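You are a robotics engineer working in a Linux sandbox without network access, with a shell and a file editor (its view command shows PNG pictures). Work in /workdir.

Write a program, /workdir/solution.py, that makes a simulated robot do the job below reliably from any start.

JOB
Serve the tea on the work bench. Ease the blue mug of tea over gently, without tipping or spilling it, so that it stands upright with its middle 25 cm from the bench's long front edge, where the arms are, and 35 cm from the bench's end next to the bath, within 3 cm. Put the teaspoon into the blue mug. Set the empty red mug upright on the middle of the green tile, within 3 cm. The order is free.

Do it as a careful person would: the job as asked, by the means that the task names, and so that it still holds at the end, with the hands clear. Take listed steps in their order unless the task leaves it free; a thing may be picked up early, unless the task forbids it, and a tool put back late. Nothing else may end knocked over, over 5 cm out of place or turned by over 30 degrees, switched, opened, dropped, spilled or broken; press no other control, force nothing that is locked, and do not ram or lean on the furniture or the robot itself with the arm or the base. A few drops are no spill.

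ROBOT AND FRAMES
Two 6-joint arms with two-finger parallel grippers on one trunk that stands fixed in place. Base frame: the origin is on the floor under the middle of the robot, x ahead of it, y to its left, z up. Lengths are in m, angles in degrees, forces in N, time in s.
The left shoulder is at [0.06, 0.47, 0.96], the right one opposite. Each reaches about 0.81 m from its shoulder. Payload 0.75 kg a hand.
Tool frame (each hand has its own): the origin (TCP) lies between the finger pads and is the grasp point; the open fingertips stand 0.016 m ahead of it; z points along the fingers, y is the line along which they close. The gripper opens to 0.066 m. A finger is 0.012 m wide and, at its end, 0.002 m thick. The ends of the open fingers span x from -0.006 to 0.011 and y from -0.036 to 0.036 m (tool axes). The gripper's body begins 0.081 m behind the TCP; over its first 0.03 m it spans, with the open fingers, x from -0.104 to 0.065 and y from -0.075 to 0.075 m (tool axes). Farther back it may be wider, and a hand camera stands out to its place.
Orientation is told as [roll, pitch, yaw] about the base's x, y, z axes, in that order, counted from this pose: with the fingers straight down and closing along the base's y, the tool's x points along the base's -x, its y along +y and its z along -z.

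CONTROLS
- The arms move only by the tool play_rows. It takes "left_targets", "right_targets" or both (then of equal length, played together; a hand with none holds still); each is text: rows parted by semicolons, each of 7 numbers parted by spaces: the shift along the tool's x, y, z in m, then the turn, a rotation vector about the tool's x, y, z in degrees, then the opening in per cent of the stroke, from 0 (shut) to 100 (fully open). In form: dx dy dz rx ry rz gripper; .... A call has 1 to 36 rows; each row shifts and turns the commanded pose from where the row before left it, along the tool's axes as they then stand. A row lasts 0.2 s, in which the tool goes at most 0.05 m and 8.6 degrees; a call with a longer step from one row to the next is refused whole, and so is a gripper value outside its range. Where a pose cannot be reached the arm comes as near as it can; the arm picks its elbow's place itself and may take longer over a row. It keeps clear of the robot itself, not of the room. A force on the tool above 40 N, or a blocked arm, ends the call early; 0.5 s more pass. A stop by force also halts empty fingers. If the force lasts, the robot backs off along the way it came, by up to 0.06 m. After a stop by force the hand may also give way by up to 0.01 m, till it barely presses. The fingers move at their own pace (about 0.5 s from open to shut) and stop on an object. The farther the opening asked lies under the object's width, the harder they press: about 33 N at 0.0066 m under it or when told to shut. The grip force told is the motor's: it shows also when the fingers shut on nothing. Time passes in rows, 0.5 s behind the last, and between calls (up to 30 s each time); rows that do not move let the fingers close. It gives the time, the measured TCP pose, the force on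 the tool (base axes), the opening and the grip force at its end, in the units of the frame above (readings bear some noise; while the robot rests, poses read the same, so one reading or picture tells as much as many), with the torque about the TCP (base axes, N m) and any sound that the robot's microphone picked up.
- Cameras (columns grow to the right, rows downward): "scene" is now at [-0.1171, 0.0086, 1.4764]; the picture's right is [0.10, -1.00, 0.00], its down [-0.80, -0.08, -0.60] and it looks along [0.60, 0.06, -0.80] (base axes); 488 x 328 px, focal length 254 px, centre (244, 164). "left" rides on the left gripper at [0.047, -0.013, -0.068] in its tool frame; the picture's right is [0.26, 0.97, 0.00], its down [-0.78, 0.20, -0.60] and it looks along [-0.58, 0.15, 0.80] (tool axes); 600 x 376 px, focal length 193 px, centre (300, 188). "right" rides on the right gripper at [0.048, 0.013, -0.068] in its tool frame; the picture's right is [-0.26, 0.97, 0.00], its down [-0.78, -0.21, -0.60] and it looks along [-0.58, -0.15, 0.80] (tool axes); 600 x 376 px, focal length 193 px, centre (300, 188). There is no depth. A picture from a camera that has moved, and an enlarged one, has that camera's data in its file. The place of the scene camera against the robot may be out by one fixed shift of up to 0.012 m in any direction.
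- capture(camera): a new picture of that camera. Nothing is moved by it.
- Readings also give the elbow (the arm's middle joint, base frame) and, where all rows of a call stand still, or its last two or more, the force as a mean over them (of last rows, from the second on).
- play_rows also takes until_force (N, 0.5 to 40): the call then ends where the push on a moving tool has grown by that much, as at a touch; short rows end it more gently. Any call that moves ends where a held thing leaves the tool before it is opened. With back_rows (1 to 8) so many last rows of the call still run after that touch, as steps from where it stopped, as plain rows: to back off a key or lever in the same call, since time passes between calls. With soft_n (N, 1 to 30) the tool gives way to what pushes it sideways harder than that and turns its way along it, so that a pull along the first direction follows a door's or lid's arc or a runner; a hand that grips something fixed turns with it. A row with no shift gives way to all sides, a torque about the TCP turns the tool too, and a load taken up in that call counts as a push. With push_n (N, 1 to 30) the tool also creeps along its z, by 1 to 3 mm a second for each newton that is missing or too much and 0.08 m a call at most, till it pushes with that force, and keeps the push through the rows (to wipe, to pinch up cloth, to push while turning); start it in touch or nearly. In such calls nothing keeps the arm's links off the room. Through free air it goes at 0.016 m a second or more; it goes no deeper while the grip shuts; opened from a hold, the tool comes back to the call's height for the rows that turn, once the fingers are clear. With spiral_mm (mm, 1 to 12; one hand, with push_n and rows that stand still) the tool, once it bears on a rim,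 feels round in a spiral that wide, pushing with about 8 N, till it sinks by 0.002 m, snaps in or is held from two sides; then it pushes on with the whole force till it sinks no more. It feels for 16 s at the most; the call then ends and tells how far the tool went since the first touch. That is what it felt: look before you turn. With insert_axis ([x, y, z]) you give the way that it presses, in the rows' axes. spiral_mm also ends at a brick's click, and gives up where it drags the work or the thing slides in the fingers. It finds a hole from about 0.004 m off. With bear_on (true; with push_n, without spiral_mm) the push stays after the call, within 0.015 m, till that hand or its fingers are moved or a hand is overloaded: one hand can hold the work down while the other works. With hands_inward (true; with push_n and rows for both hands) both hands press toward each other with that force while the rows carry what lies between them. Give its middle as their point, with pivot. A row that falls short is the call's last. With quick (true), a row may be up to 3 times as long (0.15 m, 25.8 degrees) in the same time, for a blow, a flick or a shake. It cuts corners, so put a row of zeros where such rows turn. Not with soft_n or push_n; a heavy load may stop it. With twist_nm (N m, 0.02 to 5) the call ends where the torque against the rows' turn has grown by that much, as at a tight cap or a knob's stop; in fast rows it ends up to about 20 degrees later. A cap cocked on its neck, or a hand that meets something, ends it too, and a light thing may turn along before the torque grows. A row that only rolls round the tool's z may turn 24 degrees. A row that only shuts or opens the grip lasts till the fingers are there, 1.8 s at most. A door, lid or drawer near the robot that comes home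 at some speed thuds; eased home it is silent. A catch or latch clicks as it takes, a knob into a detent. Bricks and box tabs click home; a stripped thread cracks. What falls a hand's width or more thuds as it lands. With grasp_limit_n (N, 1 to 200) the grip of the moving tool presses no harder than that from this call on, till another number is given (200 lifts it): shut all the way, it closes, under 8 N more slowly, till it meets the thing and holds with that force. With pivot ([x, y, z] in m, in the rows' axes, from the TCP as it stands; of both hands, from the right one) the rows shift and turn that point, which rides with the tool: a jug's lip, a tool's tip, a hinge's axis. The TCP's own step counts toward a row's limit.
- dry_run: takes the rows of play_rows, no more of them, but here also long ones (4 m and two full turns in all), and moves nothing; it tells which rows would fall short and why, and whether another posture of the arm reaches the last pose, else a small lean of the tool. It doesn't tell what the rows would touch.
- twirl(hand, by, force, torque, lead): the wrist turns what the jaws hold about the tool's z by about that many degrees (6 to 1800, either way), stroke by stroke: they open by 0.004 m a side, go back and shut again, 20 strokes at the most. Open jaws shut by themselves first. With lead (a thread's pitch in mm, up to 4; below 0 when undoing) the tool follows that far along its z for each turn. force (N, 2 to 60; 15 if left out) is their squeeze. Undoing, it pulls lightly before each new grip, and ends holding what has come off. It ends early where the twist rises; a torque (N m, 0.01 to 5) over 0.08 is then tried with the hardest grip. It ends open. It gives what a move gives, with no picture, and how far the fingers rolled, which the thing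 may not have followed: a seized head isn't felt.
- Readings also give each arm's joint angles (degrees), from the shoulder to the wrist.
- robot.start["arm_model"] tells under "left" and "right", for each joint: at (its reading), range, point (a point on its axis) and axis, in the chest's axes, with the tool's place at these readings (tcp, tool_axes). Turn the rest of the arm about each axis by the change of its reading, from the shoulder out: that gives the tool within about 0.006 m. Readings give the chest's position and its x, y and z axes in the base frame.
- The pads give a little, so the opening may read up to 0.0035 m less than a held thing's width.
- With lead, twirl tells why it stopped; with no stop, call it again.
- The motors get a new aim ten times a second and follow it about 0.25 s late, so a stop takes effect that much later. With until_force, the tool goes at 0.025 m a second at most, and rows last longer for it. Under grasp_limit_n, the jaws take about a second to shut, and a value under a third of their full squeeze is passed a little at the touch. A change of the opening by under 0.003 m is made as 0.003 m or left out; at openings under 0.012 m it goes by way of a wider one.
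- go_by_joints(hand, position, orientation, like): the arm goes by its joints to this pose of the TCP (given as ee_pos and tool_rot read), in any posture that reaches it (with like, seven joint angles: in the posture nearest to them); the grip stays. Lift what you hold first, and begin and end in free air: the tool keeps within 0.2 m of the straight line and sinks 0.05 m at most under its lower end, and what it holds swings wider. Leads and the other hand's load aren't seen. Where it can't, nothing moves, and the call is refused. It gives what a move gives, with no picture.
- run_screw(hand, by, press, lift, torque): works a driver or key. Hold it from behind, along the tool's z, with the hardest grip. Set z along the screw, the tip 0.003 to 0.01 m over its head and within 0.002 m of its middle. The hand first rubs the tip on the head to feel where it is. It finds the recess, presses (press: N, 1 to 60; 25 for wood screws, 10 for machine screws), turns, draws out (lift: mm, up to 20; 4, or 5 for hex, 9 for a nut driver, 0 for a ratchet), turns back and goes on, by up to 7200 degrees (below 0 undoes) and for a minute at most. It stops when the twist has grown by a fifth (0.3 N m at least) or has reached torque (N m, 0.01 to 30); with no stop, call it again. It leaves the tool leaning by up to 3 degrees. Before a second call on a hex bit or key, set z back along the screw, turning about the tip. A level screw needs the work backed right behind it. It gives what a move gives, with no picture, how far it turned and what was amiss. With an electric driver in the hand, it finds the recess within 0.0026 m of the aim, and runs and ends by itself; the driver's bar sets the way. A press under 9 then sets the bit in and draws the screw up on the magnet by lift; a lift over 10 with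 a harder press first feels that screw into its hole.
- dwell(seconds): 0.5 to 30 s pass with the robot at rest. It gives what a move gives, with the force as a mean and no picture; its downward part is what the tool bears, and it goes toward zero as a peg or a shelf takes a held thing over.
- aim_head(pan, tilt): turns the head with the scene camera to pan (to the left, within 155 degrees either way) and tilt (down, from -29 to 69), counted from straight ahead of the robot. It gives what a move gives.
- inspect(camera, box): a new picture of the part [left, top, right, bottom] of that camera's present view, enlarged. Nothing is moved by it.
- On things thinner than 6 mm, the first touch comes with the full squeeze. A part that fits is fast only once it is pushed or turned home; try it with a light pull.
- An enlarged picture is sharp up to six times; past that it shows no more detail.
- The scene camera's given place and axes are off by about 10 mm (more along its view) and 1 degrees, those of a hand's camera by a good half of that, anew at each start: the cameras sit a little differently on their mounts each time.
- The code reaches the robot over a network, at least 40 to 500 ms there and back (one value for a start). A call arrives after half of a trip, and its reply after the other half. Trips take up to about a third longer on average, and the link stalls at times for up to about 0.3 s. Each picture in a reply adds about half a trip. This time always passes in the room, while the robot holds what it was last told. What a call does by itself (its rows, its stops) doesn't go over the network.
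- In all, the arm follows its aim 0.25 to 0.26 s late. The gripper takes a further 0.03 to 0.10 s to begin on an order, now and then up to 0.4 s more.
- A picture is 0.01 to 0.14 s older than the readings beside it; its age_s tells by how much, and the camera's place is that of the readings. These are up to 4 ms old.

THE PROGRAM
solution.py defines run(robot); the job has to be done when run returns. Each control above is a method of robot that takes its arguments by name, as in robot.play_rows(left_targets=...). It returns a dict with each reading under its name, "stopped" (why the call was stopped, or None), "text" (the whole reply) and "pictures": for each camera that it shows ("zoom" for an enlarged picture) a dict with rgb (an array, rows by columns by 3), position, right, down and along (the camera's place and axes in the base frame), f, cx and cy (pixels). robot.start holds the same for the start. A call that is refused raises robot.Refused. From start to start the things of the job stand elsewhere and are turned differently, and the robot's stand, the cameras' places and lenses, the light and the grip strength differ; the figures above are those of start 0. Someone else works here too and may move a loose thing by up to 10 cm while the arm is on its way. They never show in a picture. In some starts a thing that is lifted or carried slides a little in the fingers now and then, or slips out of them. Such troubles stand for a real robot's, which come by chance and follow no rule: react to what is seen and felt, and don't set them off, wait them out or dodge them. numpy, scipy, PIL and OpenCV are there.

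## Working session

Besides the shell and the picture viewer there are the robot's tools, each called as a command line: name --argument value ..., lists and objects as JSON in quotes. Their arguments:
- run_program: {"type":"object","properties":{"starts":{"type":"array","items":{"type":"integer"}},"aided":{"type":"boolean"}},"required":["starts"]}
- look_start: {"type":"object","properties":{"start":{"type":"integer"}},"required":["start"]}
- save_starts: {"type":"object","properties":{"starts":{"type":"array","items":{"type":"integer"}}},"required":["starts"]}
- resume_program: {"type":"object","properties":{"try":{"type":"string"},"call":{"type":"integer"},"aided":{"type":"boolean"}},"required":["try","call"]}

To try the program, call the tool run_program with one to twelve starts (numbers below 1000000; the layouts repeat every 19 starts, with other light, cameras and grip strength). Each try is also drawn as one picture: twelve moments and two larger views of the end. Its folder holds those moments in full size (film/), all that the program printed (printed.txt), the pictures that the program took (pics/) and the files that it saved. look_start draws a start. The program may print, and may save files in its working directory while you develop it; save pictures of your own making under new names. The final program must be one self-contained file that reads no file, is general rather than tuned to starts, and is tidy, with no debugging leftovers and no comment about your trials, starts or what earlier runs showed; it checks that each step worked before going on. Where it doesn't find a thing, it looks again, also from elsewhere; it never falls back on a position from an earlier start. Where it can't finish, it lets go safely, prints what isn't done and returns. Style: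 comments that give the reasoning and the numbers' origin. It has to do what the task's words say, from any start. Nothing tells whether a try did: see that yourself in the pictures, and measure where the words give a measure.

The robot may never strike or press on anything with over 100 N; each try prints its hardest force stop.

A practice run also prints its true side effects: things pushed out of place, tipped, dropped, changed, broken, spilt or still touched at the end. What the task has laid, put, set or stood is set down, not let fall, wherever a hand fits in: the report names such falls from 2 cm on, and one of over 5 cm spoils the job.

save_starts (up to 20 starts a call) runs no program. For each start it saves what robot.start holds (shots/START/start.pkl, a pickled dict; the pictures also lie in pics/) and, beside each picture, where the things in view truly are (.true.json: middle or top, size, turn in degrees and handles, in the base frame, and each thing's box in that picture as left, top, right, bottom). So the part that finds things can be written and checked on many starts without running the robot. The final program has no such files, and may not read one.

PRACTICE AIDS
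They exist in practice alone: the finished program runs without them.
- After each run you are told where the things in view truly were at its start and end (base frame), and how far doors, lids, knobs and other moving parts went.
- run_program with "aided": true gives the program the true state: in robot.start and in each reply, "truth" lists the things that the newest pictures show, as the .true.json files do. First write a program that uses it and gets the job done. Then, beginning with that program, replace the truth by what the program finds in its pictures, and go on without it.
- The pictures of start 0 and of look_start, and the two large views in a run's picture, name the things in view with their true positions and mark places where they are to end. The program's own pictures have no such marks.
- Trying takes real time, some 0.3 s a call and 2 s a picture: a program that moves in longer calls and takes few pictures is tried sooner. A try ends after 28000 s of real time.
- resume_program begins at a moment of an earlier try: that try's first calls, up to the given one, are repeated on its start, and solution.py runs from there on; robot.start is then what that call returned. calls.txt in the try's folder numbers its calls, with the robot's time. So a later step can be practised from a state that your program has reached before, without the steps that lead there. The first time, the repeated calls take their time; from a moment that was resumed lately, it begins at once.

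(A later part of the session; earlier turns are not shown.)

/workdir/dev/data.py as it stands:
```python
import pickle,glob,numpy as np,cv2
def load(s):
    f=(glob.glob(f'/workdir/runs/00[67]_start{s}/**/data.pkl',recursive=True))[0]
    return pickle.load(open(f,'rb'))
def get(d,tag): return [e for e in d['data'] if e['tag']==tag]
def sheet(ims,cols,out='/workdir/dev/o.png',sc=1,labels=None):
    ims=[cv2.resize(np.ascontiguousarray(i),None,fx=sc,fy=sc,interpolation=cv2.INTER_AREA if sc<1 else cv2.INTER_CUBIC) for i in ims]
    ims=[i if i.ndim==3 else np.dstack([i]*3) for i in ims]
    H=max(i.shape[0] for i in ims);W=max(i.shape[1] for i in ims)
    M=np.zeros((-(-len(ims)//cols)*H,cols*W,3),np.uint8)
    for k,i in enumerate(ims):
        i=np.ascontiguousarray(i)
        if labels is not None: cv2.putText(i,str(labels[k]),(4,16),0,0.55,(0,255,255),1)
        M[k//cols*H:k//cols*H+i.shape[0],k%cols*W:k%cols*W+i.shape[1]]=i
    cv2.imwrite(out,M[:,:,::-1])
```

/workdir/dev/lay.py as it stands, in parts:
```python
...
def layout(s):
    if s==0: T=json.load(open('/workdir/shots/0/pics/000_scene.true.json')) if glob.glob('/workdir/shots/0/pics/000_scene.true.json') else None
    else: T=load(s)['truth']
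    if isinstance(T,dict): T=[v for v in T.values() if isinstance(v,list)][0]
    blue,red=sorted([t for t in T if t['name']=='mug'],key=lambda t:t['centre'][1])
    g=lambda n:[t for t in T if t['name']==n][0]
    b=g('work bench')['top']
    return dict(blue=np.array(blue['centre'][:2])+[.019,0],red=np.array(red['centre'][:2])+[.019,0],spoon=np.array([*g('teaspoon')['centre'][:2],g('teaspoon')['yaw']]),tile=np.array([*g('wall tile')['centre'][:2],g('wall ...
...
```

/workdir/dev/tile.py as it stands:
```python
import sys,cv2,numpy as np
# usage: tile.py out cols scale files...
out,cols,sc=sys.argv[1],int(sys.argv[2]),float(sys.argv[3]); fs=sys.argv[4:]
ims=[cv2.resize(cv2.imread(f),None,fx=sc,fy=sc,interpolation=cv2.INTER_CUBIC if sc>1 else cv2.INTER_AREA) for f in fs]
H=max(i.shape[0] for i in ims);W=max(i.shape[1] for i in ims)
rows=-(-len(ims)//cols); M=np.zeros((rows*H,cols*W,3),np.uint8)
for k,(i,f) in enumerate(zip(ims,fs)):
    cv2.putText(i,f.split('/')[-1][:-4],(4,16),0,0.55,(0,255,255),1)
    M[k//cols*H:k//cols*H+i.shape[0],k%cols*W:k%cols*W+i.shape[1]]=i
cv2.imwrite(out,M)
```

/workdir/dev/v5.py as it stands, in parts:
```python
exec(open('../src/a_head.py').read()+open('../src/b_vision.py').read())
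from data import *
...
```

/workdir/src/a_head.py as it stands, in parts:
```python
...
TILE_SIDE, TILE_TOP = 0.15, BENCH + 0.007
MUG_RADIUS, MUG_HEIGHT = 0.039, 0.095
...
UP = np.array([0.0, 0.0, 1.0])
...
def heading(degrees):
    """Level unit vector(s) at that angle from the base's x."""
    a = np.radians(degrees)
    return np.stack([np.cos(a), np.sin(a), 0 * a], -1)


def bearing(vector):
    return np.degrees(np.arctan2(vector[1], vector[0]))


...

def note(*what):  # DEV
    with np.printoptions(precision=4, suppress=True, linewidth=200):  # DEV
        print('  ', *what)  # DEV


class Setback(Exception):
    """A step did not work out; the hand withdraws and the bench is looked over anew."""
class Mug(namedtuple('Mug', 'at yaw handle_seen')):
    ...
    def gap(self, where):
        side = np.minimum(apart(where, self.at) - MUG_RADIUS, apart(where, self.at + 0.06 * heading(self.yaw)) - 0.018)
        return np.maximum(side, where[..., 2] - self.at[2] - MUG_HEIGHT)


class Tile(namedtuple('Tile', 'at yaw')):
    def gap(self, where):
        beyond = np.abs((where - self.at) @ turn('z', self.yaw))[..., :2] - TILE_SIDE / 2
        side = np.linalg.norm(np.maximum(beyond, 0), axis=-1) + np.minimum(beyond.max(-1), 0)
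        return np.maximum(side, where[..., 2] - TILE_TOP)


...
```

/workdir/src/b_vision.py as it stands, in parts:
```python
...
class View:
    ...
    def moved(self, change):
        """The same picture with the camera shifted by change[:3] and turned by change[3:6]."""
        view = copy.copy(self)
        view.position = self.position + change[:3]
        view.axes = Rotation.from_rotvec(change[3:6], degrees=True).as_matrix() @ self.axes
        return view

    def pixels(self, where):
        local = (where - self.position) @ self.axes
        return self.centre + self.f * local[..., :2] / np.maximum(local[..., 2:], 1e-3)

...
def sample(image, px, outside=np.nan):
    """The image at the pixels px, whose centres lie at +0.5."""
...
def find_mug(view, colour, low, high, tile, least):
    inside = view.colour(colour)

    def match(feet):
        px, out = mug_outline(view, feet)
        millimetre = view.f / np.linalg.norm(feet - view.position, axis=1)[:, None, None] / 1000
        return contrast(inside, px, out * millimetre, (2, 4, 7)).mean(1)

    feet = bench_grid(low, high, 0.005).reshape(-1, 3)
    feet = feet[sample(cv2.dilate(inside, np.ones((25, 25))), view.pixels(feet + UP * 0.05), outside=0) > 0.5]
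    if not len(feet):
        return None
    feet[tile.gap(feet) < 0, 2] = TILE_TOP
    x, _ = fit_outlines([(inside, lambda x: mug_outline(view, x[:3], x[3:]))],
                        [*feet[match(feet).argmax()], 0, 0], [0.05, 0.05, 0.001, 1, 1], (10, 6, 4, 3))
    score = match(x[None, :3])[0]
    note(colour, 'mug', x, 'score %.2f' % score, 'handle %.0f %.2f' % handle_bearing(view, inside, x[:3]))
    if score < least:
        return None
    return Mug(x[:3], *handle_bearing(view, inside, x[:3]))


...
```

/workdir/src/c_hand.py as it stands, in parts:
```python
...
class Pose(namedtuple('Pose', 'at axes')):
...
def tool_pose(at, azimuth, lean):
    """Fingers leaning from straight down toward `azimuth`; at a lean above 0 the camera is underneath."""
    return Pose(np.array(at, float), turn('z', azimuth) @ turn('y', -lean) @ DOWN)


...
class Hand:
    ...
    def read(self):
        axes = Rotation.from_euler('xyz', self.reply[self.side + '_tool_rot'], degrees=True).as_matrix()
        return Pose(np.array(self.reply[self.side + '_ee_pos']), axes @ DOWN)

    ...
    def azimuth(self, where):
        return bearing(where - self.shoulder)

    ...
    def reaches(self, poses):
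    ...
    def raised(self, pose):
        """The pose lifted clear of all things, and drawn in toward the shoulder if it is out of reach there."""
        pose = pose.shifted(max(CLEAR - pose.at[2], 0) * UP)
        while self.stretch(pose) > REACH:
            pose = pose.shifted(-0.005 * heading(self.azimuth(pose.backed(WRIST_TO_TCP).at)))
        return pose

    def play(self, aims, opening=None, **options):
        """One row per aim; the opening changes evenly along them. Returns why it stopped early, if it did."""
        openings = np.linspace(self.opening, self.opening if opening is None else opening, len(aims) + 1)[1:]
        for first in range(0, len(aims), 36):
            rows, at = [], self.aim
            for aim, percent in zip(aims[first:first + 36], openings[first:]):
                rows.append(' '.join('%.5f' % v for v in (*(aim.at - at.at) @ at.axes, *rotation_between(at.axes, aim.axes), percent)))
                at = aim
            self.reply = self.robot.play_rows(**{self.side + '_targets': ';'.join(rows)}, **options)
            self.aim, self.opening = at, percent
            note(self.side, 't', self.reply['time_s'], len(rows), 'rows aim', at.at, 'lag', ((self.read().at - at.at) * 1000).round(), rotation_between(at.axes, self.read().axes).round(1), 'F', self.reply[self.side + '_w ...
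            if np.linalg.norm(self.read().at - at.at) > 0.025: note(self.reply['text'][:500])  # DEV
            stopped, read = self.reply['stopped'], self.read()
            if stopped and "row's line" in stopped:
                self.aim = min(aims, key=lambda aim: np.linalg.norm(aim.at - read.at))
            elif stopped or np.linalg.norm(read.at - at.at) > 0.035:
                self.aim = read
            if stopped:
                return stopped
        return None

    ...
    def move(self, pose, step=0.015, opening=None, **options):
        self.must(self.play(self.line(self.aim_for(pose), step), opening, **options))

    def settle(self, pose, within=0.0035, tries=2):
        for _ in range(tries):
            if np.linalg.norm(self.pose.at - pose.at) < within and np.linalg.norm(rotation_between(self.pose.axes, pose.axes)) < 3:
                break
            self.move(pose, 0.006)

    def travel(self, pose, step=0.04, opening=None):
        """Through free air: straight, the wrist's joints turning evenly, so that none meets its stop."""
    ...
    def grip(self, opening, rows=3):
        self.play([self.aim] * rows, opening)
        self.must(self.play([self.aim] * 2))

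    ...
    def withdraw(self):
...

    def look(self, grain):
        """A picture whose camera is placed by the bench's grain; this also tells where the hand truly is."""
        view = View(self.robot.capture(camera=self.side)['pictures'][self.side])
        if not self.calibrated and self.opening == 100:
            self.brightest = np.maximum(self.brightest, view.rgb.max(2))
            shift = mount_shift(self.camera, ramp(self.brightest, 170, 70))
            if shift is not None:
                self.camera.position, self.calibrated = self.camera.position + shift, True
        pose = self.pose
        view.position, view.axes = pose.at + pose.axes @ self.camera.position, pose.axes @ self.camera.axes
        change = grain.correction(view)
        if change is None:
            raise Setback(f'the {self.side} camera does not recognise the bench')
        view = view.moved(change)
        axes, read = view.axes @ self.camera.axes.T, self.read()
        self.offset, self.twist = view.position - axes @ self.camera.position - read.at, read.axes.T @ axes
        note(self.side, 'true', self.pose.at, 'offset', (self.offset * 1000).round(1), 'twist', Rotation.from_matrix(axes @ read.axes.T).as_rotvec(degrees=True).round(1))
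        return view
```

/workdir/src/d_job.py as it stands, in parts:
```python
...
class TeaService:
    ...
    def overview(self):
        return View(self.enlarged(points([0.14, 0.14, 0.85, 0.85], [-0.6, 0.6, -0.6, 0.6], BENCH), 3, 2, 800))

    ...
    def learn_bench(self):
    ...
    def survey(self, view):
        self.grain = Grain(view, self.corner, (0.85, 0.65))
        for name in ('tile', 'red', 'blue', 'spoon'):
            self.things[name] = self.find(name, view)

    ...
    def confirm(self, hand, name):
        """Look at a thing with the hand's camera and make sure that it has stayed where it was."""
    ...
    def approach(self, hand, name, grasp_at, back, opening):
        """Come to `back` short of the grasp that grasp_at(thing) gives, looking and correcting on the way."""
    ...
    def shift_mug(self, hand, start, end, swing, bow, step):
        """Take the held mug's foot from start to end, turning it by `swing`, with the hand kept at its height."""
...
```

```bash
cd /workdir; sed -n '/PLAN blue/,/STATE/p' runs/009_start0/printed.txt | cut -c1-170; sed -n 76,95p runs/009_start1/printed.txt | cut -c1-170;  ls runs/009_start1/pics | grep right.png | head -12 | tr '\n' ' '; python3 dev/tile.py dev/o.png 3 0.75 runs/009_start0/pics/{084,089,098}_left.png $(ls runs/009_start1/pics/*_right.png | sed -n '6,8p')
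```

```text
   PLAN blue left (np.float64(-180.0), 40) gap 0.057 (array([ 0.4504, -0.0624,  0.86  ]), -30, 0)
   left t 80.8 8 rows aim [0.3292 0.1016 1.0477] lag [ 2. -2. -2.] [-0.5  0.5  0.4] F [4.2, -12.3, 3.2] w 0.0658 
   grain 238 of 240
   left true [0.3235 0.129  1.0381] offset [-7.9 29.1 -8.1] twist [-1.7  5.3  0.9]
   left t 83.7 4 rows aim [0.317  0.0926 1.0016] lag [ 1. -1. -4.] [-1.1  0.6  0.7] F [3.9, -14.6, 0.8] w 0.0658 
   grain 241 of 244
   left true [0.3121 0.1231 0.9887] offset [-6.3 31.3 -9. ] twist [-1.   5.1  1.9]
   blue mug [ 0.4354  0.1218  0.86   -0.1658  1.3414] score 0.72 handle 6 -0.00
   left t 85.8 1 rows aim [0.3273 0.0914 0.9935] lag [-0. -1. -2.] [-0.9  0.1  0.6] F [3.2, -12.8, 1.3] w 0.0658 
   grain 238 of 239
   left true [0.3217 0.1214 0.984 ] offset [-5.2 31.4 -7.9] twist [-1.2  5.1  2.2]
   blue mug [ 0.4354  0.1219  0.8601 -0.1679  1.2747] score 0.72 handle 6 -0.00
   left t 89.6 10 rows aim [0.373  0.0919 0.9366] lag [-1. -1.  8.] [ 0.1  0.  -0.1] F [-2.1, 2.9, 4.0] w 0.0398 
   grain 189 of 193
   left true [0.3672 0.1239 0.9377] offset [-4.6 32.6 -7.1] twist [-1.6  4.5  2.8]
   blue mug [0.433  0.1222 0.8614 0.2896 0.7158] score 0.64 handle 12 -0.00
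   left t 92.0 2 rows aim [0.3708 0.0901 0.9272] lag [1. 1. 8.] [ 0.1 -0.2 -0.5] F [-3.8, 10.2, 1.4] w 0.0398 
   left t 95.2 7 rows aim [0.3708 0.0901 0.9272] lag [1. 1. 6.] [-0.1 -0.2 -0.3] F [-2.9, 11.6, 1.2] w 0.0133 
   left t 96.4 2 rows aim [0.3708 0.0901 0.9272] lag [1. 1. 7.] [-0.1 -0.2 -0.3] F [-3.4, 10.7, 0.5] w 0.0133 
   gripped
   grain 193 of 201
   left true [0.3666 0.1238 0.927 ] offset [-5.  32.5 -6.8] twist [-1.6  4.6  2.9]
   blue mug [0.4328 0.1234 0.8613 0.5632 0.884 ] score 0.48 handle 8 -0.00
   left t 99.9 7 rows aim [0.3725 0.0766 0.9272] lag [1. 4. 7.] [-0.7 -0.2 -0.8] F [-7.3, 14.5, 2.9] w 0.0136 
   left t 102.3 7 rows aim [0.3772 0.0377 0.9272] lag [2. 5. 5.] [-0.9  0.  -0.4] F [-7.9, 15.4, 1.7] w 0.0136 
   left t 104.5 7 rows aim [ 0.3844 -0.0087  0.9281] lag [1. 4. 3.] [-0.6  0.5  0. ] F [-7.9, 16.1, 0.0] w 0.0136 
   left t 106.8 7 rows aim [ 0.3936 -0.0459  0.9305] lag [0. 3. 2.] [-0.6  0.5 -0. ] F [-8.4, 17.5, -0.3] w 0.0136 
   left t 109.0 7 rows aim [ 0.3984 -0.0627  0.9318] lag [1. 2. 2.] [-0.8  0.7 -0.2] F [-10.0, 19.2, -1.3] w 0.0136 
   left t 110.0 1 rows aim [ 0.3974 -0.0627  0.9313] lag [ 2. -0.  3.] [-0.4  0.5 -0.4] F [0.7, -3.0, 3.8] w 0.0136 
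   slid
   grain 208 of 219
   left true [ 0.4003 -0.0331  0.9327] offset [ 0.7 29.8 -1.8] twist [-1.8  4.2  1.9]
   blue mug [ 0.4642 -0.0658  0.8592  0.108  -0.0544] score 0.47 handle -18 -0.00
   left t 114.5 8 rows aim [ 0.3974 -0.0627  0.9313] lag [ 2. -2.  3.] [-0.2  0.2  0.1] F [-0.4, 5.3, -0.3] w 0.0396 
   left t 115.7 2 rows aim [ 0.3974 -0.0627  0.9313] lag [ 2. -2.  3.] [-0.3  0.2  0.1] F [-2.0, 5.1, 0.4] w 0.0396 
   left t 117.8 6 rows aim [ 0.3625 -0.04    0.9821] lag [  5.  -3. -14.] [-0.7  1.3  0.6] F [8.2, -17.7, -2.3] w 0.0396 
   left t 119.2 3 rows aim [ 0.3678 -0.0428  1.0518] lag [  3.  -3. -18.] [-0.9  1.5  1. ] F [-0.6, 0.6, -7.3] w 0.0396 
   left t 123.0 15 rows aim [0.28 0.5  1.16] lag [ 3. -0.  0.] [ 0.6 -0.2  0.1] F [-7.3, -0.7, -9.9] w 0.0646 
   tile [ 0.5141  0.2706 -0.0197] score 0.68
   red mug [ 0.522   0.275   0.8668  1.0611 -0.1301] score 0.64 handle 162 0.28
   blue mug [ 0.4584 -0.0615  0.8598  0.6529  0.3257] score 0.70 handle 174 -0.01
   spoon [ 0.2519 -0.1344 45.7672] score 0.73
STATE: red off 0.007 blue off 0.007 give_spoon
   blue mug [ 0.4904 -0.0542  0.8593  0.2242  0.6592] score 0.69 handle -2 -0.00
   right t 84.3 11 rows aim [ 0.4221 -0.0365  0.9311] lag [-2. -3. -2.] [-0.1  0.4  0.3] F [-9.1, -16.7, 0.0] w 0.0384 
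   grain 81 of 84
   right true [ 0.4208 -0.06    0.9287] offset [  0.5 -20.6  -0.5] twist [ 4.9  0.9 -3.9]
   blue mug [ 0.4873 -0.0541  0.8617 -0.1724  0.2303] score 0.62 handle 0 -0.00
   right t 86.5 1 rows aim [ 0.4207 -0.0329  0.9311] lag [ 1. -4. -1.] [-0.1  0.5  0.6] F [-8.7, -20.3, -1.5] w 0.0384 
   right t 94.2 7 rows aim [ 0.4207 -0.0329  0.9311] lag [ 0. -3. -0.] [0.2 0.5 0.6] F [-1.2, 0.6, 4.9] w 0.0118 
   right t 95.5 2 rows aim [ 0.4207 -0.0329  0.9311] lag [ 0. -3. -0.] [0.2 0.5 0.6] F [-2.5, 0.2, 4.4] w 0.0118 
   gripped
   grain 103 of 108
   right true [ 0.422  -0.0562  0.9302] offset [  0.8 -20.5  -0.6] twist [ 4.8  1.  -3.9]
   blue mug [ 0.5931 -0.0685  0.8599  0.408  -0.124 ] score 0.32 handle -8 -0.00
   right t 98.9 7 rows aim [ 0.4265 -0.0585  0.9309] lag [-4.  6. -5.] [-0.5  0.4 -0.5] F [5.7, 19.4, 5.0] w 0.0114 
   right t 101.2 7 rows aim [ 0.4421 -0.1159  0.9352] lag [-2.  4. -9.] [-0.1  1.  -0.5] F [9.0, 18.6, 0.3] w 0.011 
   right t 103.3 6 rows aim [ 0.4446 -0.134   0.9388] lag [ -3.   4. -12.] [ 0.2  1.4 -0.4] F [10.2, 17.8, -3.1] w 0.011 
   slid
   grain 78 of 90
   right true [ 0.4429 -0.1509  0.9254] offset [  1.  -20.5  -1. ] twist [ 4.8  0.9 -4.2]
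   blue mug [ 0.509  -0.134   0.861   2.1073  0.5982] score 0.44 handle -48 0.00
   right t 107.2 8 rows aim [ 0.4446 -0.134   0.9388] lag [ -0.  -0. -12.] [ 0.5  1.4 -0.2] F [8.1, 11.0, -4.1] w 0.0399 
000_right.png 059_right.png 061_right.png 064_right.png 066_right.png 069_right.png 074_right.png 079_right.png 095_right.png 097_right.png 099_right.png 102_right.png 
```

View /workdir/dev/o.png

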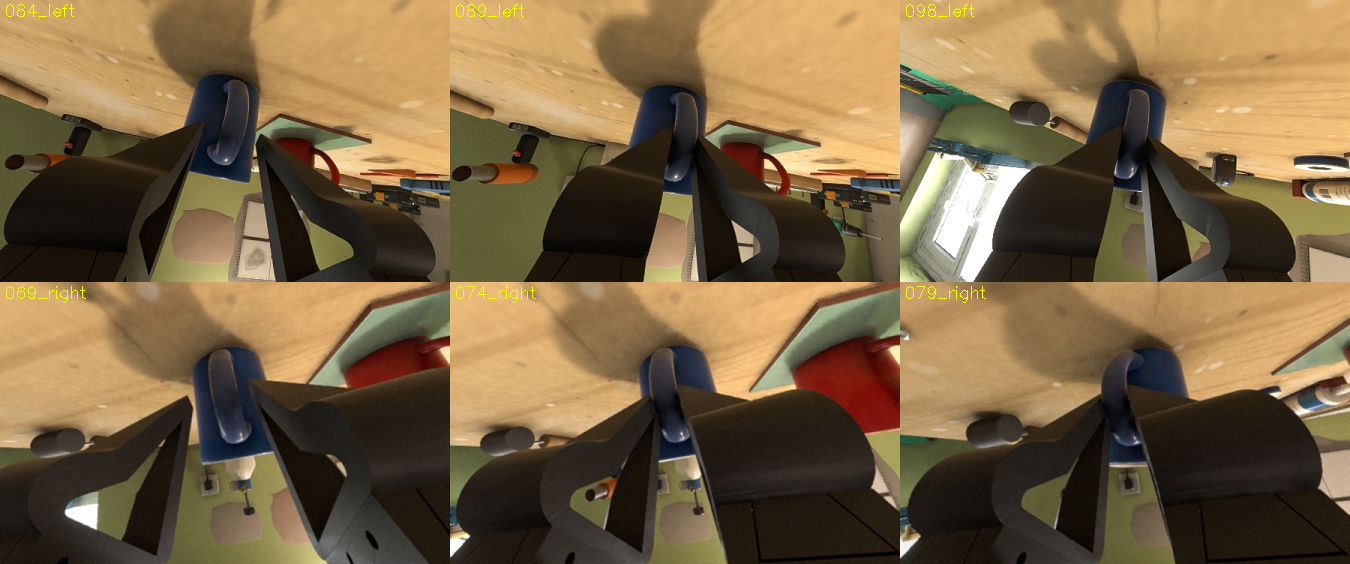

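```bash
cd /workdir; cp -r src src_v1
python3 - <<'E'
import re
def sub(f,a,b,n=1):
    s=open(f).read(); assert s.count(a)>=1,(f,a); s=s.replace(a,b) if n==0 else s.replace(a,b,n); open(f,'w').write(s)
f='src/a_head.py'
sub(f,'''def note(*what):  # DEV
    with np.printoptions(precision=4, suppress=True, linewidth=200):  # DEV
        print('  ', *what)  # DEV


''','')
f='src/b_vision.py'
sub(f,'''    feet = feet[sample(cv2.dilate(inside, np.ones((25, 25))), view.pixels(feet + UP * 0.05), outside=0) > 0.5]
''','''    wall = feet + MUG_RADIUS * heading(bearing((view.position - feet).T)) + 0.07 * UP
    feet = feet[sample(cv2.dilate(inside, np.ones((25, 25))), view.pixels(wall), outside=0) > 0.5]
''')
sub(f,'''    feet[tile.gap(feet) < 0, 2] = TILE_TOP
''','''    if tile:
        feet[tile.gap(feet) < 0, 2] = TILE_TOP
''')
f='src/c_hand.py'
sub(f,'''                self.aim = min(aims, key=lambda aim: np.linalg.norm(aim.at - read.at))
''','''                self.aim = Pose(min((aim.at for aim in aims), key=lambda at: np.linalg.norm(at - read.at)), read.axes)
''')
sub(f,'''        if change is None:
            raise Setback(f'the {self.side} camera does not recognise the bench')
''','''        if change is None:
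            note('NO GRAIN')
            if needed:
                raise Setback(f'the {self.side} camera does not recognise the bench')
            return view
''')
sub(f,'def look(self, grain):','def look(self, grain, needed=False):')
E
cat > src/z_dev.py <<'E'


# ---- development only
import pickle as _pickle
_log = None
def note(*what):
    global _log
    if _log is None:
        _log = open('log.txt', 'w')
    with np.printoptions(precision=4, suppress=True, linewidth=220):
        print('  ', *what, file=_log, flush=True)

_print = print
def print(*what):
    _print(*what); note('>>', *what)

class Spy:
    def __init__(self, robot):
        self._r, self.start, self.Refused, self.n, self.seen, self.truth = robot, robot.start, robot.Refused, 0, {}, {}
    def __getattr__(self, name):
        def call(**kw):
            self.n += 1
            reply = getattr(self._r, name)(**kw)
            if name in ('capture', 'inspect'):
                note('pic', self.n, name, kw['camera'])
                for t in reply.get('truth') or []:
                    if t['name'] in ('mug', 'teaspoon', 'wall tile'):
                        key = (t['name'], tuple(t['centre']), t['yaw'], t.get('tilt'))
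                        self.truth[t['name']] = t
                        if key not in self.seen:
                            self.seen[key] = 1
                            note('TRUE', *key, t.get('foot_top_z'))
            if 'sound' in str(reply.get('text', '')).lower() or 'heard' in str(reply.get('text', '')).lower():
                note('SOUND', [l for l in reply['text'].split('\n') if 'sound' in l.lower() or 'heard' in l.lower()])
            return reply
        return call

def keep(name, **what):
    for k, v in what.items():
        if isinstance(v, View):
            v = copy.copy(v); v.rgb = v.rgb.astype(np.float16); what[k] = v.__dict__
        elif hasattr(v, '_fields'):
            what[k] = tuple(v)
    _pickle.dump(what, open('%s_%03d.pkl' % (name, SPY.n), 'wb'))

_run = run
def run(robot):
    global SPY
    SPY = Spy(robot)
    _run(SPY)
E
cat > dev/build.sh <<'E'
cd /workdir/src; cat a_head.py b_vision.py c_hand.py d_job.py z_dev.py $1 > ../solution.py; cd ..; python3 -c "import solution"
E
cat > src/x_exp.py <<'E'


def _run(robot):
    s = TeaService(robot)
    for hand in s.hands:
        hand.withdraw()
    view = s.learn_bench()
    import __main__
    for k, (r, z, lean) in enumerate(((0.068, 0.067, 40), (0.059, 0.058, 40), (0.064, 0.060, 20), (0.060, 0.066, 25), (0.058, 0.052, 50))):
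        s.survey(view)
        mug = s.things['blue']
        if k == 0:
            hand = s.right if mug.at[1] < 0.03 else s.left
            y0 = mug.at[1]
        def grasp_at(yaw, m):
            return tool_pose(m.at + r * heading(yaw) + z * UP, yaw + 180, lean)
        try:
            az = hand.azimuth(mug.at)
            hand.travel(hand.raised(tool_pose(mug.at + 0.21 * UP - 0.08 * heading(az), az, 10)))
            mug = s.confirm(hand, 'blue')
            g = partial(grasp_at, mug.yaw)
            note('EXP', r, z, lean, 'yaw', mug.yaw, hand.reaches([g(mug)]))
            grasp = s.approach(hand, 'blue', g, 0.07, 100)
            hand.move(grasp, 0.008, opening=60)
            mug = s.confirm(hand, 'blue')
            hand.settle(g(mug))
            hand.grip(0, rows=7)
            hand.look(s.grain)
            at, held = mug.at, hand.pose
            for dy in (-0.03, -0.04, 0.03, 0.04):
                s.shift_mug(hand, at, at + [0, dy, 0], 0, 0, 0.008)
                at = at + [0, dy, 0]
                v = hand.look(s.grain)
                note('EXP dy', dy, 'wanted', at)
                find_mug(v, 'blue', at[:2] - 0.035, at[:2] + 0.035, None, 0.2)
                keep('held', view=v, at=at)
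            hand.grip(60, rows=8)
        except Setback as e:
            print('SETBACK', e)
        hand.withdraw()
        view = s.overview().moved(s.scene_change)
E
sh dev/build.sh x_exp.py
```

```text
(no output)
```

run_program --starts '[1,0]' --aided true

```text
start 1: the program crashed; ended at 3 s after 1 calls; force stops 0; side effects: none; picture: runs/010_start1/film.png
truly, at the start (base frame, m): mug middle [0.467, -0.034, 0.907], turned 180.0 degrees; work bench top [0.64, 0.37, 0.86], turned -180.0 degrees; teaspoon middle [0.343, -0.249, 0.867], turned -177.0 degrees; mug middle [0.413, 0.313, 0.907], turned 180.0 degrees; wall tile middle [0.523, 0.157, 0.863], turned -1.0 degrees; roller wheel middle [0.535, -0.33, 0.881], turned to 0.0 degrees (shut 0.0, open 360.0)
truly, at the end (base frame, m): mug middle [0.467, -0.034, 0.907], turned 180.0 degrees; work bench top [0.64, 0.37, 0.86], turned -180.0 degrees; teaspoon middle [0.343, -0.249, 0.867], turned -177.0 degrees; mug middle [0.413, 0.313, 0.907], turned 180.0 degrees; wall tile middle [0.523, 0.157, 0.863], turned -1.0 degrees; roller wheel middle [0.535, -0.33, 0.881], turned to 0.0 degrees (shut 0.0, open 360.0); levelling wedge middle [0.61, 0.495, 0.868], turned -180.0 degrees
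truly, parts that move: roller wheel turns from 0 (shut) to 360 (open) degrees: 0 at the start, 0 to 0 on the way, 0 at the end
Traceback (most recent call last):
  File "solution.py", line 1042, in run
    _run(SPY)
    ~~~~^^^^^
  File "solution.py", line 1048, in _run
    hand.withdraw()
    ~~~~~~~~~~~~~^^
  File "solution.py", line 619, in withdraw
    self.travel(self.home.shifted(self.offset), opening=100)
    ~~~~~~~~~~~^^^^^^^^^^^^^^^^^^^^^^^^^^^^^^^^^^^^^^^^^^^^^
  File "solution.py", line 602, in travel
    self.must(self.play(aims[1:], opening))
              ~~~~~~~~~^^^^^^^^^^^^^^^^^^^
  File "solution.py", line 556, in play
    note(self.side, 't', self.reply['time_s'], len(rows), 'rows aim', at.at, 'lag', ((self.read().at - at.at) * 1000).round(), rotation_between(at.axes, self.read().axes).round(1), 'F', self.reply[self.side + '_wrist_force'], 'w', self.width, self.reply['stopped'] or '')
    ~~~~^^^^^^^^^^^^^^^^^^^^^^^^^^^^^^^^^^^^^^^^^^^^^^^^^^^^^^^^^^^^^^^^^^^^^^^^^^^^^^^^^^^^^^^^^^^^^^^^^^^^^^^^^^^^^^^^^^^^^^^^^^^^^^^^^^^^^^^^^^^^^^^^^^^^^^^^^^^^^^^^^^^^^^^^^^^^^^^^^^^^^^^^^^^^^^^^^^^^^^^^^^^^^^^^^^^^^^^^^^^^^^^^^^^^^^^^^^^^^^^^^^^^^^^^^^^^^^^^^^^^^^^
  File "solution.py", line 1003, in note
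    print('  ', *what, file=_log, flush=True)
    ~~~~~^^^^^^^^^^^^^^^^^^^^^^^^^^^^^^^^^^^^
TypeError: print() got an unexpected keyword argument 'file'

start 0: the program crashed; ended at 2 s after 1 calls; force stops 0; side effects: none; picture: runs/010_start0/film.png
truly, at the start (base frame, m): mug middle [0.42, 0.102, 0.907], turned 180.0 degrees; work bench top [0.59, 0.42, 0.86], turned -180.0 degrees; teaspoon middle [0.258, -0.154, 0.867], turned 45.0 degrees; mug middle [0.351, 0.42, 0.907], turned 180.0 degrees; wall tile middle [0.52, 0.25, 0.863], turned -180.0 degrees; roller wheel middle [0.485, -0.28, 0.881], turned to 0.0 degrees (shut 0.0, open 360.0)
truly, at the end (base frame, m): mug middle [0.42, 0.102, 0.907], turned 180.0 degrees; work bench top [0.59, 0.42, 0.86], turned -180.0 degrees; teaspoon middle [0.258, -0.154, 0.867], turned 45.0 degrees; mug middle [0.351, 0.42, 0.907], turned 180.0 degrees; wall tile middle [0.52, 0.25, 0.863], turned -180.0 degrees; roller wheel middle [0.485, -0.28, 0.881], turned to 0.0 degrees (shut 0.0, open 360.0); levelling wedge middle [0.56, 0.545, 0.868], turned -180.0 degrees; carpenter's pencil middle [0.58, 0.59, 0.863], turned -180.0 degrees; stud finder middle [0.55, 0.69, 0.874], turned -90.0 degrees
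truly, parts that move: roller wheel turns from 0 (shut) to 360 (open) degrees: 0 at the start, 0 to 0 on the way, 0 at the end
Traceback (most recent call last):
  File "solution.py", line 1042, in run
    _run(SPY)
    ~~~~^^^^^
  File "solution.py", line 1048, in _run
    hand.withdraw()
    ~~~~~~~~~~~~~^^
  File "solution.py", line 619, in withdraw
    self.travel(self.home.shifted(self.offset), opening=100)
    ~~~~~~~~~~~^^^^^^^^^^^^^^^^^^^^^^^^^^^^^^^^^^^^^^^^^^^^^
  File "solution.py", line 602, in travel
    self.must(self.play(aims[1:], opening))
              ~~~~~~~~~^^^^^^^^^^^^^^^^^^^
  File "solution.py", line 556, in play
    note(self.side, 't', self.reply['time_s'], len(rows), 'rows aim', at.at, 'lag', ((self.read().at - at.at) * 1000).round(), rotation_between(at.axes, self.read().axes).round(1), 'F', self.reply[self.side + '_wrist_force'], 'w', self.width, self.reply['stopped'] or '')
    ~~~~^^^^^^^^^^^^^^^^^^^^^^^^^^^^^^^^^^^^^^^^^^^^^^^^^^^^^^^^^^^^^^^^^^^^^^^^^^^^^^^^^^^^^^^^^^^^^^^^^^^^^^^^^^^^^^^^^^^^^^^^^^^^^^^^^^^^^^^^^^^^^^^^^^^^^^^^^^^^^^^^^^^^^^^^^^^^^^^^^^^^^^^^^^^^^^^^^^^^^^^^^^^^^^^^^^^^^^^^^^^^^^^^^^^^^^^^^^^^^^^^^^^^^^^^^^^^^^^^^^^^^^^
  File "solution.py", line 1003, in note
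    print('  ', *what, file=_log, flush=True)
    ~~~~~^^^^^^^^^^^^^^^^^^^^^^^^^^^^^^^^^^^^
TypeError: print() got an unexpected keyword argument 'file'
```

```bash
cd /workdir; sed -i "s/        print('  ', \*what, file=_log/        _print('  ', *what, file=_log/" src/z_dev.py; sed -i '/import __main__/d' src/x_exp.py; sh dev/build.sh x_exp.py; python3 -c "
import solution,os; solution.note('a'); solution.print('b'); os.remove('log.txt')"
```

```text
b
```

run_program --starts '[1,0]' --aided true

```text
start 1: the program ran to its end; ended at 266 s after 171 calls; force stops 0; side effects: none; picture: runs/011_start1/film.png
truly, at the start (base frame, m): mug middle [0.467, -0.034, 0.907], turned 180.0 degrees; work bench top [0.64, 0.37, 0.86], turned -180.0 degrees; teaspoon middle [0.343, -0.249, 0.867], turned -177.0 degrees; mug middle [0.413, 0.313, 0.907], turned 180.0 degrees; wall tile middle [0.523, 0.157, 0.863], turned -1.0 degrees; roller wheel middle [0.535, -0.33, 0.881], turned to 0.0 degrees (shut 0.0, open 360.0)
truly, at the end (base frame, m): mug middle [0.456, -0.055, 0.907], turned 179.0 degrees; work bench top [0.64, 0.37, 0.86], turned -180.0 degrees; teaspoon middle [0.343, -0.249, 0.867], turned -177.0 degrees; mug middle [0.413, 0.313, 0.907], turned 180.0 degrees; wall tile middle [0.523, 0.157, 0.863], turned -1.0 degrees; roller wheel middle [0.535, -0.33, 0.881], turned to 0.0 degrees (shut 0.0, open 360.0); levelling wedge middle [0.61, 0.495, 0.868], turned -180.0 degrees
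truly, parts that move: roller wheel turns from 0 (shut) to 360 (open) degrees: 0 at the start, 0 to 0 on the way, 0 at the end; stud finder button slides from 0 (shut) to 3 (open) mm: -0 at the start, -0 to -0 on the way, -0 at the end
SETBACK the blue is not where it was

start 0: the program ran to its end; ended at 273 s after 186 calls; force stops 0; side effects: none; picture: runs/011_start0/film.png
truly, at the start (base frame, m): mug middle [0.42, 0.102, 0.907], turned 180.0 degrees; work bench top [0.59, 0.42, 0.86], turned -180.0 degrees; teaspoon middle [0.258, -0.154, 0.867], turned 45.0 degrees; mug middle [0.351, 0.42, 0.907], turned 180.0 degrees; wall tile middle [0.52, 0.25, 0.863], turned -180.0 degrees; roller wheel middle [0.485, -0.28, 0.881], turned to 0.0 degrees (shut 0.0, open 360.0)
truly, at the end (base frame, m): mug middle [0.427, 0.045, 0.907], turned 136.0 degrees; work bench top [0.59, 0.42, 0.86], turned -180.0 degrees; teaspoon middle [0.258, -0.154, 0.867], turned 45.0 degrees; mug middle [0.351, 0.42, 0.907], turned 180.0 degrees; wall tile middle [0.52, 0.25, 0.863], turned -180.0 degrees; levelling wedge middle [0.56, 0.545, 0.868], turned -180.0 degrees; carpenter's pencil middle [0.58, 0.59, 0.863], turned -180.0 degrees; roller wheel middle [0.485, -0.28, 0.881], turned to 0.0 degrees (shut 0.0, open 360.0); stud finder middle [0.55, 0.69, 0.874], turned -90.0 degrees
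truly, parts that move: roller wheel turns from 0 (shut) to 360 (open) degrees: 0 at the start, 0 to 0 on the way, 0 at the end; stud finder button slides from 0 (shut) to 3 (open) mm: -0 at the start, -0 to -0 on the way, -0 at the end; damp meter button slides from 0 (shut) to 3 (open) mm: -0 at the start, -0 to -0 on the way, -0 at the end
```

```bash
cd /workdir; for s in 1 0; do echo == $s; awk '/EXP [0-9]/{print; on=0} / 7 rows/&&/w 0.01/&&!on{on=1; print "   grip", $NF} on&&/TRUE mug/{print} on&&/EXP dy/{print} on&&/blue mug/{print} /8 rows/{on=0} />>/{print}' runs/011_start$s/log.txt | cut -c1-120; done
```

```text
== 1
   EXP 0.068 0.067 40 yaw -178.0 True
   grip 0.0118
   TRUE mug (0.467, -0.035, 0.907) -179.0 0 [0.86, 0.955]
   TRUE mug (0.461, -0.043, 0.909) -165.0 10 [0.851, 0.968]
   EXP dy -0.03 wanted [ 0.4877 -0.0834  0.8612]
   blue mug [ 0.4865 -0.0598  0.861   1.5766  0.1057] score 0.45 handle -2 -0.00
   TRUE mug (0.461, -0.081, 0.91) -164.0 11 [0.85, 0.97]
   EXP dy -0.04 wanted [ 0.4877 -0.1234  0.8612]
   blue mug [ 0.4862 -0.1002  0.8602  1.2458  0.1761] score 0.40 handle 0 -0.00
   TRUE mug (0.466, -0.075, 0.908) -175.0 1 [0.859, 0.957]
   EXP dy 0.03 wanted [ 0.4877 -0.0934  0.8612]
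   blue mug [ 0.488  -0.093   0.8614 -0.3372  0.4374] score 0.33 handle -2 -0.00
   TRUE mug (0.465, -0.039, 0.908) 180.0 1 [0.86, 0.956]
   EXP dy 0.04 wanted [ 0.4877 -0.0534  0.8612]
   blue mug [ 0.4868 -0.0594  0.8614 -0.3064  0.6798] score 0.34 handle -6 -0.00
   EXP 0.059 0.058 40 yaw -178.0 True
   grip 0.0103
   TRUE mug (0.465, -0.04, 0.907) -180.0 0 [0.86, 0.955]
   TRUE mug (0.459, -0.056, 0.909) -171.0 10 [0.851, 0.967]
   EXP dy -0.03 wanted [ 0.4854 -0.0891  0.8622]
   blue mug [ 0.485  -0.0756  0.8617 -1.5239  0.4612] score 0.35 handle -2 -0.00
   TRUE mug (0.458, -0.096, 0.909) -171.0 10 [0.851, 0.967]
   EXP dy -0.04 wanted [ 0.4854 -0.1291  0.8622]
   blue mug [ 0.4845 -0.1157  0.862  -1.0059  0.2659] score 0.38 handle -2 -0.00
   TRUE mug (0.462, -0.081, 0.908) -178.0 0 [0.86, 0.955]
   EXP dy 0.03 wanted [ 0.4854 -0.0991  0.8622]
   blue mug [ 0.4819 -0.1005  0.8619 -0.1653  0.256 ] score 0.36 handle -4 -0.00
   TRUE mug (0.462, -0.047, 0.908) 176.0 1 [0.86, 0.956]
   EXP dy 0.04 wanted [ 0.4854 -0.0591  0.8622]
   blue mug [ 0.4826 -0.0682  0.8618  0.1456  0.4789] score 0.36 handle -8 -0.00
   EXP 0.064 0.06 20 yaw 176.0 True
   grip 0.0137
   TRUE mug (0.461, -0.051, 0.908) -179.0 0 [0.86, 0.956]
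   TRUE mug (0.46, -0.077, 0.908) -178.0 0 [0.86, 0.955]
   EXP dy -0.03 wanted [ 0.4906 -0.1049  0.8595]
   blue mug [ 0.5153 -0.1353  0.8598 -1.6188  0.9079] score 0.32 handle -16 -0.00
   TRUE mug (0.46, -0.116, 0.908) -179.0 1 [0.86, 0.957]
   EXP dy -0.04 wanted [ 0.4906 -0.1449  0.8595]
   blue mug [ 0.5194 -0.1752  0.8599 -1.4963  1.1418] score 0.33 handle -18 -0.00
   TRUE mug (0.465, -0.097, 0.915) 177.0 10 [0.858, 0.973]
   EXP dy 0.03 wanted [ 0.4906 -0.1149  0.8595]
   blue mug [ 0.4909 -0.1138  0.8597 -1.1651  0.3779] score 0.24 handle -8 -0.00
   TRUE mug (0.465, -0.058, 0.915) 176.0 10 [0.858, 0.972]
   EXP dy 0.04 wanted [ 0.4906 -0.0749  0.8595]
   blue mug [ 0.4911 -0.0741  0.8597 -1.4477  0.512 ] score 0.25 handle -8 -0.00
   EXP 0.06 0.066 25 yaw 176.0 True
   >> SETBACK the blue is not where it was
   EXP 0.058 0.052 50 yaw 178.0 True
== 0
   EXP 0.068 0.067 40 yaw 178.0 True
   grip 0.0136
   TRUE mug (0.42, 0.103, 0.908) 178.0 0 [0.86, 0.955]
   TRUE mug (0.422, 0.075, 0.91) 179.0 3 [0.859, 0.961]
   EXP dy -0.03 wanted [0.4332 0.0924 0.8616]
   blue mug [0.4403 0.0949 0.8592 0.0758 0.2545] score 0.46 handle 6 -0.00
   TRUE mug (0.422, 0.035, 0.91) 179.0 4 [0.859, 0.961]
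   EXP dy -0.04 wanted [0.4332 0.0524 0.8616]
   blue mug [ 0.4415  0.0554  0.859  -0.2581  0.25  ] score 0.47 handle 6 -0.00
   TRUE mug (0.418, 0.055, 0.908) 178.0 0 [0.86, 0.955]
   EXP dy 0.03 wanted [0.4332 0.0824 0.8616]
   blue mug [0.4302 0.0757 0.8613 0.7705 0.9324] score 0.45 handle 4 -0.00
   TRUE mug (0.417, 0.095, 0.907) 178.0 0 [0.86, 0.955]
   EXP dy 0.04 wanted [0.4332 0.1224 0.8616]
   blue mug [0.4292 0.1163 0.8612 0.5731 0.9238] score 0.46 handle 6 -0.00
   EXP 0.059 0.058 40 yaw 176.0 True
   EXP 0.064 0.06 20 yaw 162.0 True
   grip 0.0138
   TRUE mug (0.419, 0.078, 0.908) 161.0 0 [0.86, 0.955]
   TRUE mug (0.421, 0.054, 0.908) 162.0 0 [0.86, 0.955]
   EXP dy -0.03 wanted [0.4311 0.062  0.8609]
   blue mug [0.4385 0.0614 0.8605 0.3616 1.0508] score 0.42 handle -10 -0.00
   TRUE mug (0.422, 0.015, 0.908) 163.0 0 [0.86, 0.955]
   EXP dy -0.04 wanted [0.4311 0.022  0.8609]
   blue mug [0.4394 0.0218 0.8602 0.3754 1.0978] score 0.39 handle -10 -0.00
   TRUE mug (0.413, 0.033, 0.909) 159.0 10 [0.852, 0.967]
   EXP dy 0.03 wanted [0.4311 0.052  0.8609]
   blue mug [ 0.4358  0.0449  0.8593 -0.1456 -0.6768] score 0.39 handle -10 -0.00
   TRUE mug (0.413, 0.073, 0.909) 160.0 11 [0.852, 0.967]
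   EXP dy 0.04 wanted [0.4311 0.092  0.8609]
   blue mug [ 0.4362  0.0854  0.8592 -0.2317 -0.8209] score 0.39 handle -10 -0.00
   EXP 0.06 0.066 25 yaw 158.0 True
   grip 0.0101
   TRUE mug (0.424, 0.072, 0.907) 158.0 0 [0.86, 0.955]
   TRUE mug (0.426, 0.046, 0.908) 159.0 0 [0.86, 0.955]
   EXP dy -0.03 wanted [0.4372 0.0543 0.8612]
   blue mug [0.4424 0.0507 0.8604 0.4597 0.504 ] score 0.32 handle -14 -0.00
   TRUE mug (0.427, 0.007, 0.908) 159.0 0 [0.86, 0.955]
   EXP dy -0.04 wanted [0.4372 0.0143 0.8612]
   blue mug [0.4427 0.011  0.8607 0.7854 0.5681] score 0.31 handle -14 -0.00
   TRUE mug (0.42, 0.021, 0.909) 155.0 11 [0.85, 0.969]
   EXP dy 0.03 wanted [0.4372 0.0443 0.8612]
   blue mug [ 0.4423  0.03    0.8584 -0.7273 -0.5687] score 0.47 handle -16 -0.00
   TRUE mug (0.42, 0.063, 0.909) 155.0 12 [0.85, 0.969]
   EXP dy 0.04 wanted [0.4372 0.0843 0.8612]
   blue mug [ 0.4427  0.0716  0.8584 -0.7301 -0.5812] score 0.46 handle -16 -0.00
   EXP 0.058 0.052 50 yaw 148.0 True
   grip 0.0106
   TRUE mug (0.419, 0.004, 0.909) 137.0 8 [0.853, 0.965]
   EXP dy 0.03 wanted [0.4361 0.0257 0.8624]
   blue mug [0.4297 0.0176 0.8629 0.8447 0.23  ] score 0.36 handle -80 0.09
   TRUE mug (0.42, 0.045, 0.909) 137.0 7 [0.853, 0.965]
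   EXP dy 0.04 wanted [0.4361 0.0657 0.8624]
   blue mug [0.4302 0.0587 0.8626 0.4191 0.5847] score 0.35 handle -80 0.08
```

```bash
cd /workdir; cat dev/lay.py | head -40; python3 dev/lay.py 2>&1 | cut -c1-200 | head -24
```

```text
from data import *
import json
def layout(s):
    if s==0: T=json.load(open('/workdir/shots/0/pics/000_scene.true.json')) if glob.glob('/workdir/shots/0/pics/000_scene.true.json') else None
    else: T=load(s)['truth']
    if isinstance(T,dict): T=[v for v in T.values() if isinstance(v,list)][0]
    blue,red=sorted([t for t in T if t['name']=='mug'],key=lambda t:t['centre'][1])
    g=lambda n:[t for t in T if t['name']==n][0]
    b=g('work bench')['top']
    return dict(blue=np.array(blue['centre'][:2])+[.019,0],red=np.array(red['centre'][:2])+[.019,0],spoon=np.array([*g('teaspoon')['centre'][:2],g('teaspoon')['yaw']]),tile=np.array([*g('wall tile')['centre'][:2],g('wall tile')['yaw']]),front=b[0]-.39,end=b[1]-.85,T=T)
if __name__=='__main__':
    ims=[]
    for s in range(19):
        try: L=layout(s)
        except Exception as e: print(s,e); continue
        im=np.full((300,480,3),255,np.uint8); P=lambda p:(int((.6-p[1])*400),int((.85-p[0])*400))
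        cv2.line(im,P((L['front'],.6)),P((L['front'],L['end'])),(0,0,0)); cv2.line(im,P((.9,L['end'])),P((L['front'],L['end'])),(0,0,0))
        for t in L['T']:
            if 'size' in t and 'centre' in t and t['name']!='mug':
                a=np.radians(t['yaw']); u=np.array([np.cos(a),np.sin(a)]); v=np.array([-u[1],u[0]]); c=np.array(t['centre'][:2])
                q=np.array([P(c+u*i*t['size'][0]/2+v*j*t['size'][1]/2) for i,j in((1,1),(1,-1),(-1,-1),(-1,1))]); cv2.polylines(im,[q],True,(0,160,0) if 'tile' in t['name'] else (90,90,90))
                if t['name']=='teaspoon': cv2.circle(im,P(c+u*.048),7,(0,0,0),-1)
            elif t['name']=='roller wheel': cv2.circle(im,P(t['centre']),11,(90,90,90),-1)
        G=np.array([L['front']+.25,L['end']+.35])
        cv2.circle(im,P(L['blue']),16,(0,0,255),-1); cv2.circle(im,P(L['red']),16,(255,0,0),-1); cv2.circle(im,P(G),16,(0,0,255),1); cv2.line(im,P(G),P(L['blue']),(0,0,255))
        cv2.putText(im,str(s),(5,290),0,.7,(0,0,0),2); cv2.rectangle(im,(0,0),(479,299),(0,0,0)); ims.append(im[40:])
    sheet(ims,4,sc=.85)
```

```bash
cd /workdir/dev; python3 - <<'E'
from lay import *
for s in range(19):
    L=layout(s); G=np.array([L['front']+.25,L['end']+.35]); d=G-L['blue']
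    print(s,'blue',L['blue'].round(3),'goal',G.round(3),'len %.3f dir %.0f'%(np.linalg.norm(d),np.degrees(np.arctan2(d[1],d[0]))),'red',L['red'].round(3),'tile',L['tile'].round(2),'spoon',L['spoon'].round(2))
E
grep -n "def sheet" -A6 data.py
```

```text
0 blue [0.439 0.102] goal [ 0.45 -0.08] len 0.182 dir -87 red [0.37 0.42] tile [   0.52    0.25 -180.  ] spoon [ 0.26 -0.15 45.  ]
1 blue [ 0.486 -0.034] goal [ 0.5  -0.13] len 0.097 dir -82 red [0.432 0.313] tile [ 0.52  0.16 -1.  ] spoon [   0.34   -0.25 -177.  ]
2 blue [0.378 0.182] goal [ 0.45 -0.08] len 0.272 dir -75 red [0.35  0.418] tile [   0.52    0.25 -180.  ] spoon [  0.26  -0.08 -62.  ]
3 blue [0.435 0.029] goal [ 0.5  -0.13] len 0.172 dir -68 red [0.402 0.194] tile [  0.53   0.2  179.  ] spoon [   0.43   -0.3  -112.  ]
4 blue [0.369 0.137] goal [ 0.45 -0.13] len 0.279 dir -73 red [0.297 0.361] tile [  0.48   0.31 -96.  ] spoon [   0.29   -0.15 -111.  ]
5 blue [0.47  0.101] goal [ 0.45 -0.08] len 0.182 dir -96 red [0.375 0.202] tile [  0.52   0.25 180.  ] spoon [ 0.46 -0.18 10.  ]
6 blue [0.463 0.018] goal [ 0.5  -0.13] len 0.153 dir -76 red [0.443 0.24 ] tile [   0.57    0.2  -180.  ] spoon [ 0.42 -0.32 99.  ]
7 blue [ 0.443 -0.124] goal [ 0.5  -0.18] len 0.080 dir -44 red [0.418 0.147] tile [ 5.7e-01  1.5e-01 -1.8e+02] spoon [  0.36  -0.39 -86.  ]
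8 blue [0.423 0.   ] goal [ 0.45 -0.18] len 0.182 dir -81 red [0.367 0.33 ] tile [  0.43   0.17 109.  ] spoon [  0.29  -0.2  132.  ]
9 blue [0.485 0.08 ] goal [ 0.5  -0.08] len 0.161 dir -85 red [0.431 0.413] tile [  0.5    0.25 -53.  ] spoon [  0.46  -0.28 113.  ]
10 blue [0.47  0.118] goal [ 0.55 -0.13] len 0.261 dir -72 red [0.399 0.344] tile [  0.62   0.2  180.  ] spoon [  0.4   -0.35 -25.  ]
11 blue [ 0.428 -0.075] goal [ 0.5  -0.13] len 0.091 dir -37 red [0.38  0.158] tile [  0.57   0.2  180.  ] spoon [  0.37  -0.24 133.  ]
12 blue [ 0.463 -0.002] goal [ 0.45 -0.13] len 0.129 dir -96 red [0.371 0.139] tile [   0.52    0.2  -180.  ] spoon [ 0.36 -0.27  5.  ]
13 blue [ 0.367 -0.106] goal [ 0.45 -0.18] len 0.111 dir -42 red [0.298 0.161] tile [ 4.80e-01  7.00e-02 -1.02e+02] spoon [ 0.36 -0.32 80.  ]
14 blue [0.395 0.053] goal [ 0.45 -0.13] len 0.191 dir -73 red [0.356 0.386] tile [  0.52   0.2  180.  ] spoon [  0.3   -0.23 158.  ]
15 blue [0.441 0.098] goal [ 0.45 -0.08] len 0.178 dir -87 red [0.354 0.369] tile [0.45 0.23 3.  ] spoon [ 3.2e-01 -6.0e-02 -7.8e+01]
16 blue [0.396 0.044] goal [ 0.45 -0.03] len 0.092 dir -54 red [0.309 0.328] tile [  0.45   0.34 -10.  ] spoon [ 3.00e-01 -1.40e-01  1.57e+02]
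17 blue [0.444 0.013] goal [ 0.5  -0.13] len 0.154 dir -69 red [0.41  0.312] tile [ 5.10e-01  1.60e-01 -1.72e+02] spoon [ 0.4  -0.11 76.  ]
18 blue [ 0.414 -0.035] goal [ 0.45 -0.18] len 0.149 dir -76 red [0.352 0.314] tile [5.2e-01 1.5e-01 1.8e+02] spoon [   0.38   -0.33 -103.  ]
6:def sheet(ims,cols,out='/workdir/dev/o.png',sc=1,labels=None):
7-    ims=[cv2.resize(np.ascontiguousarray(i),None,fx=sc,fy=sc,interpolation=cv2.INTER_AREA if sc<1 else cv2.INTER_CUBIC) for i in ims]
8-    ims=[i if i.ndim==3 else np.dstack([i]*3) for i in ims]
9-    H=max(i.shape[0] for i in ims);W=max(i.shape[1] for i in ims)
10-    M=np.zeros((-(-len(ims)//cols)*H,cols*W,3),np.uint8)
11-    for k,i in enumerate(ims):
12-        i=np.ascontiguousarray(i)
```

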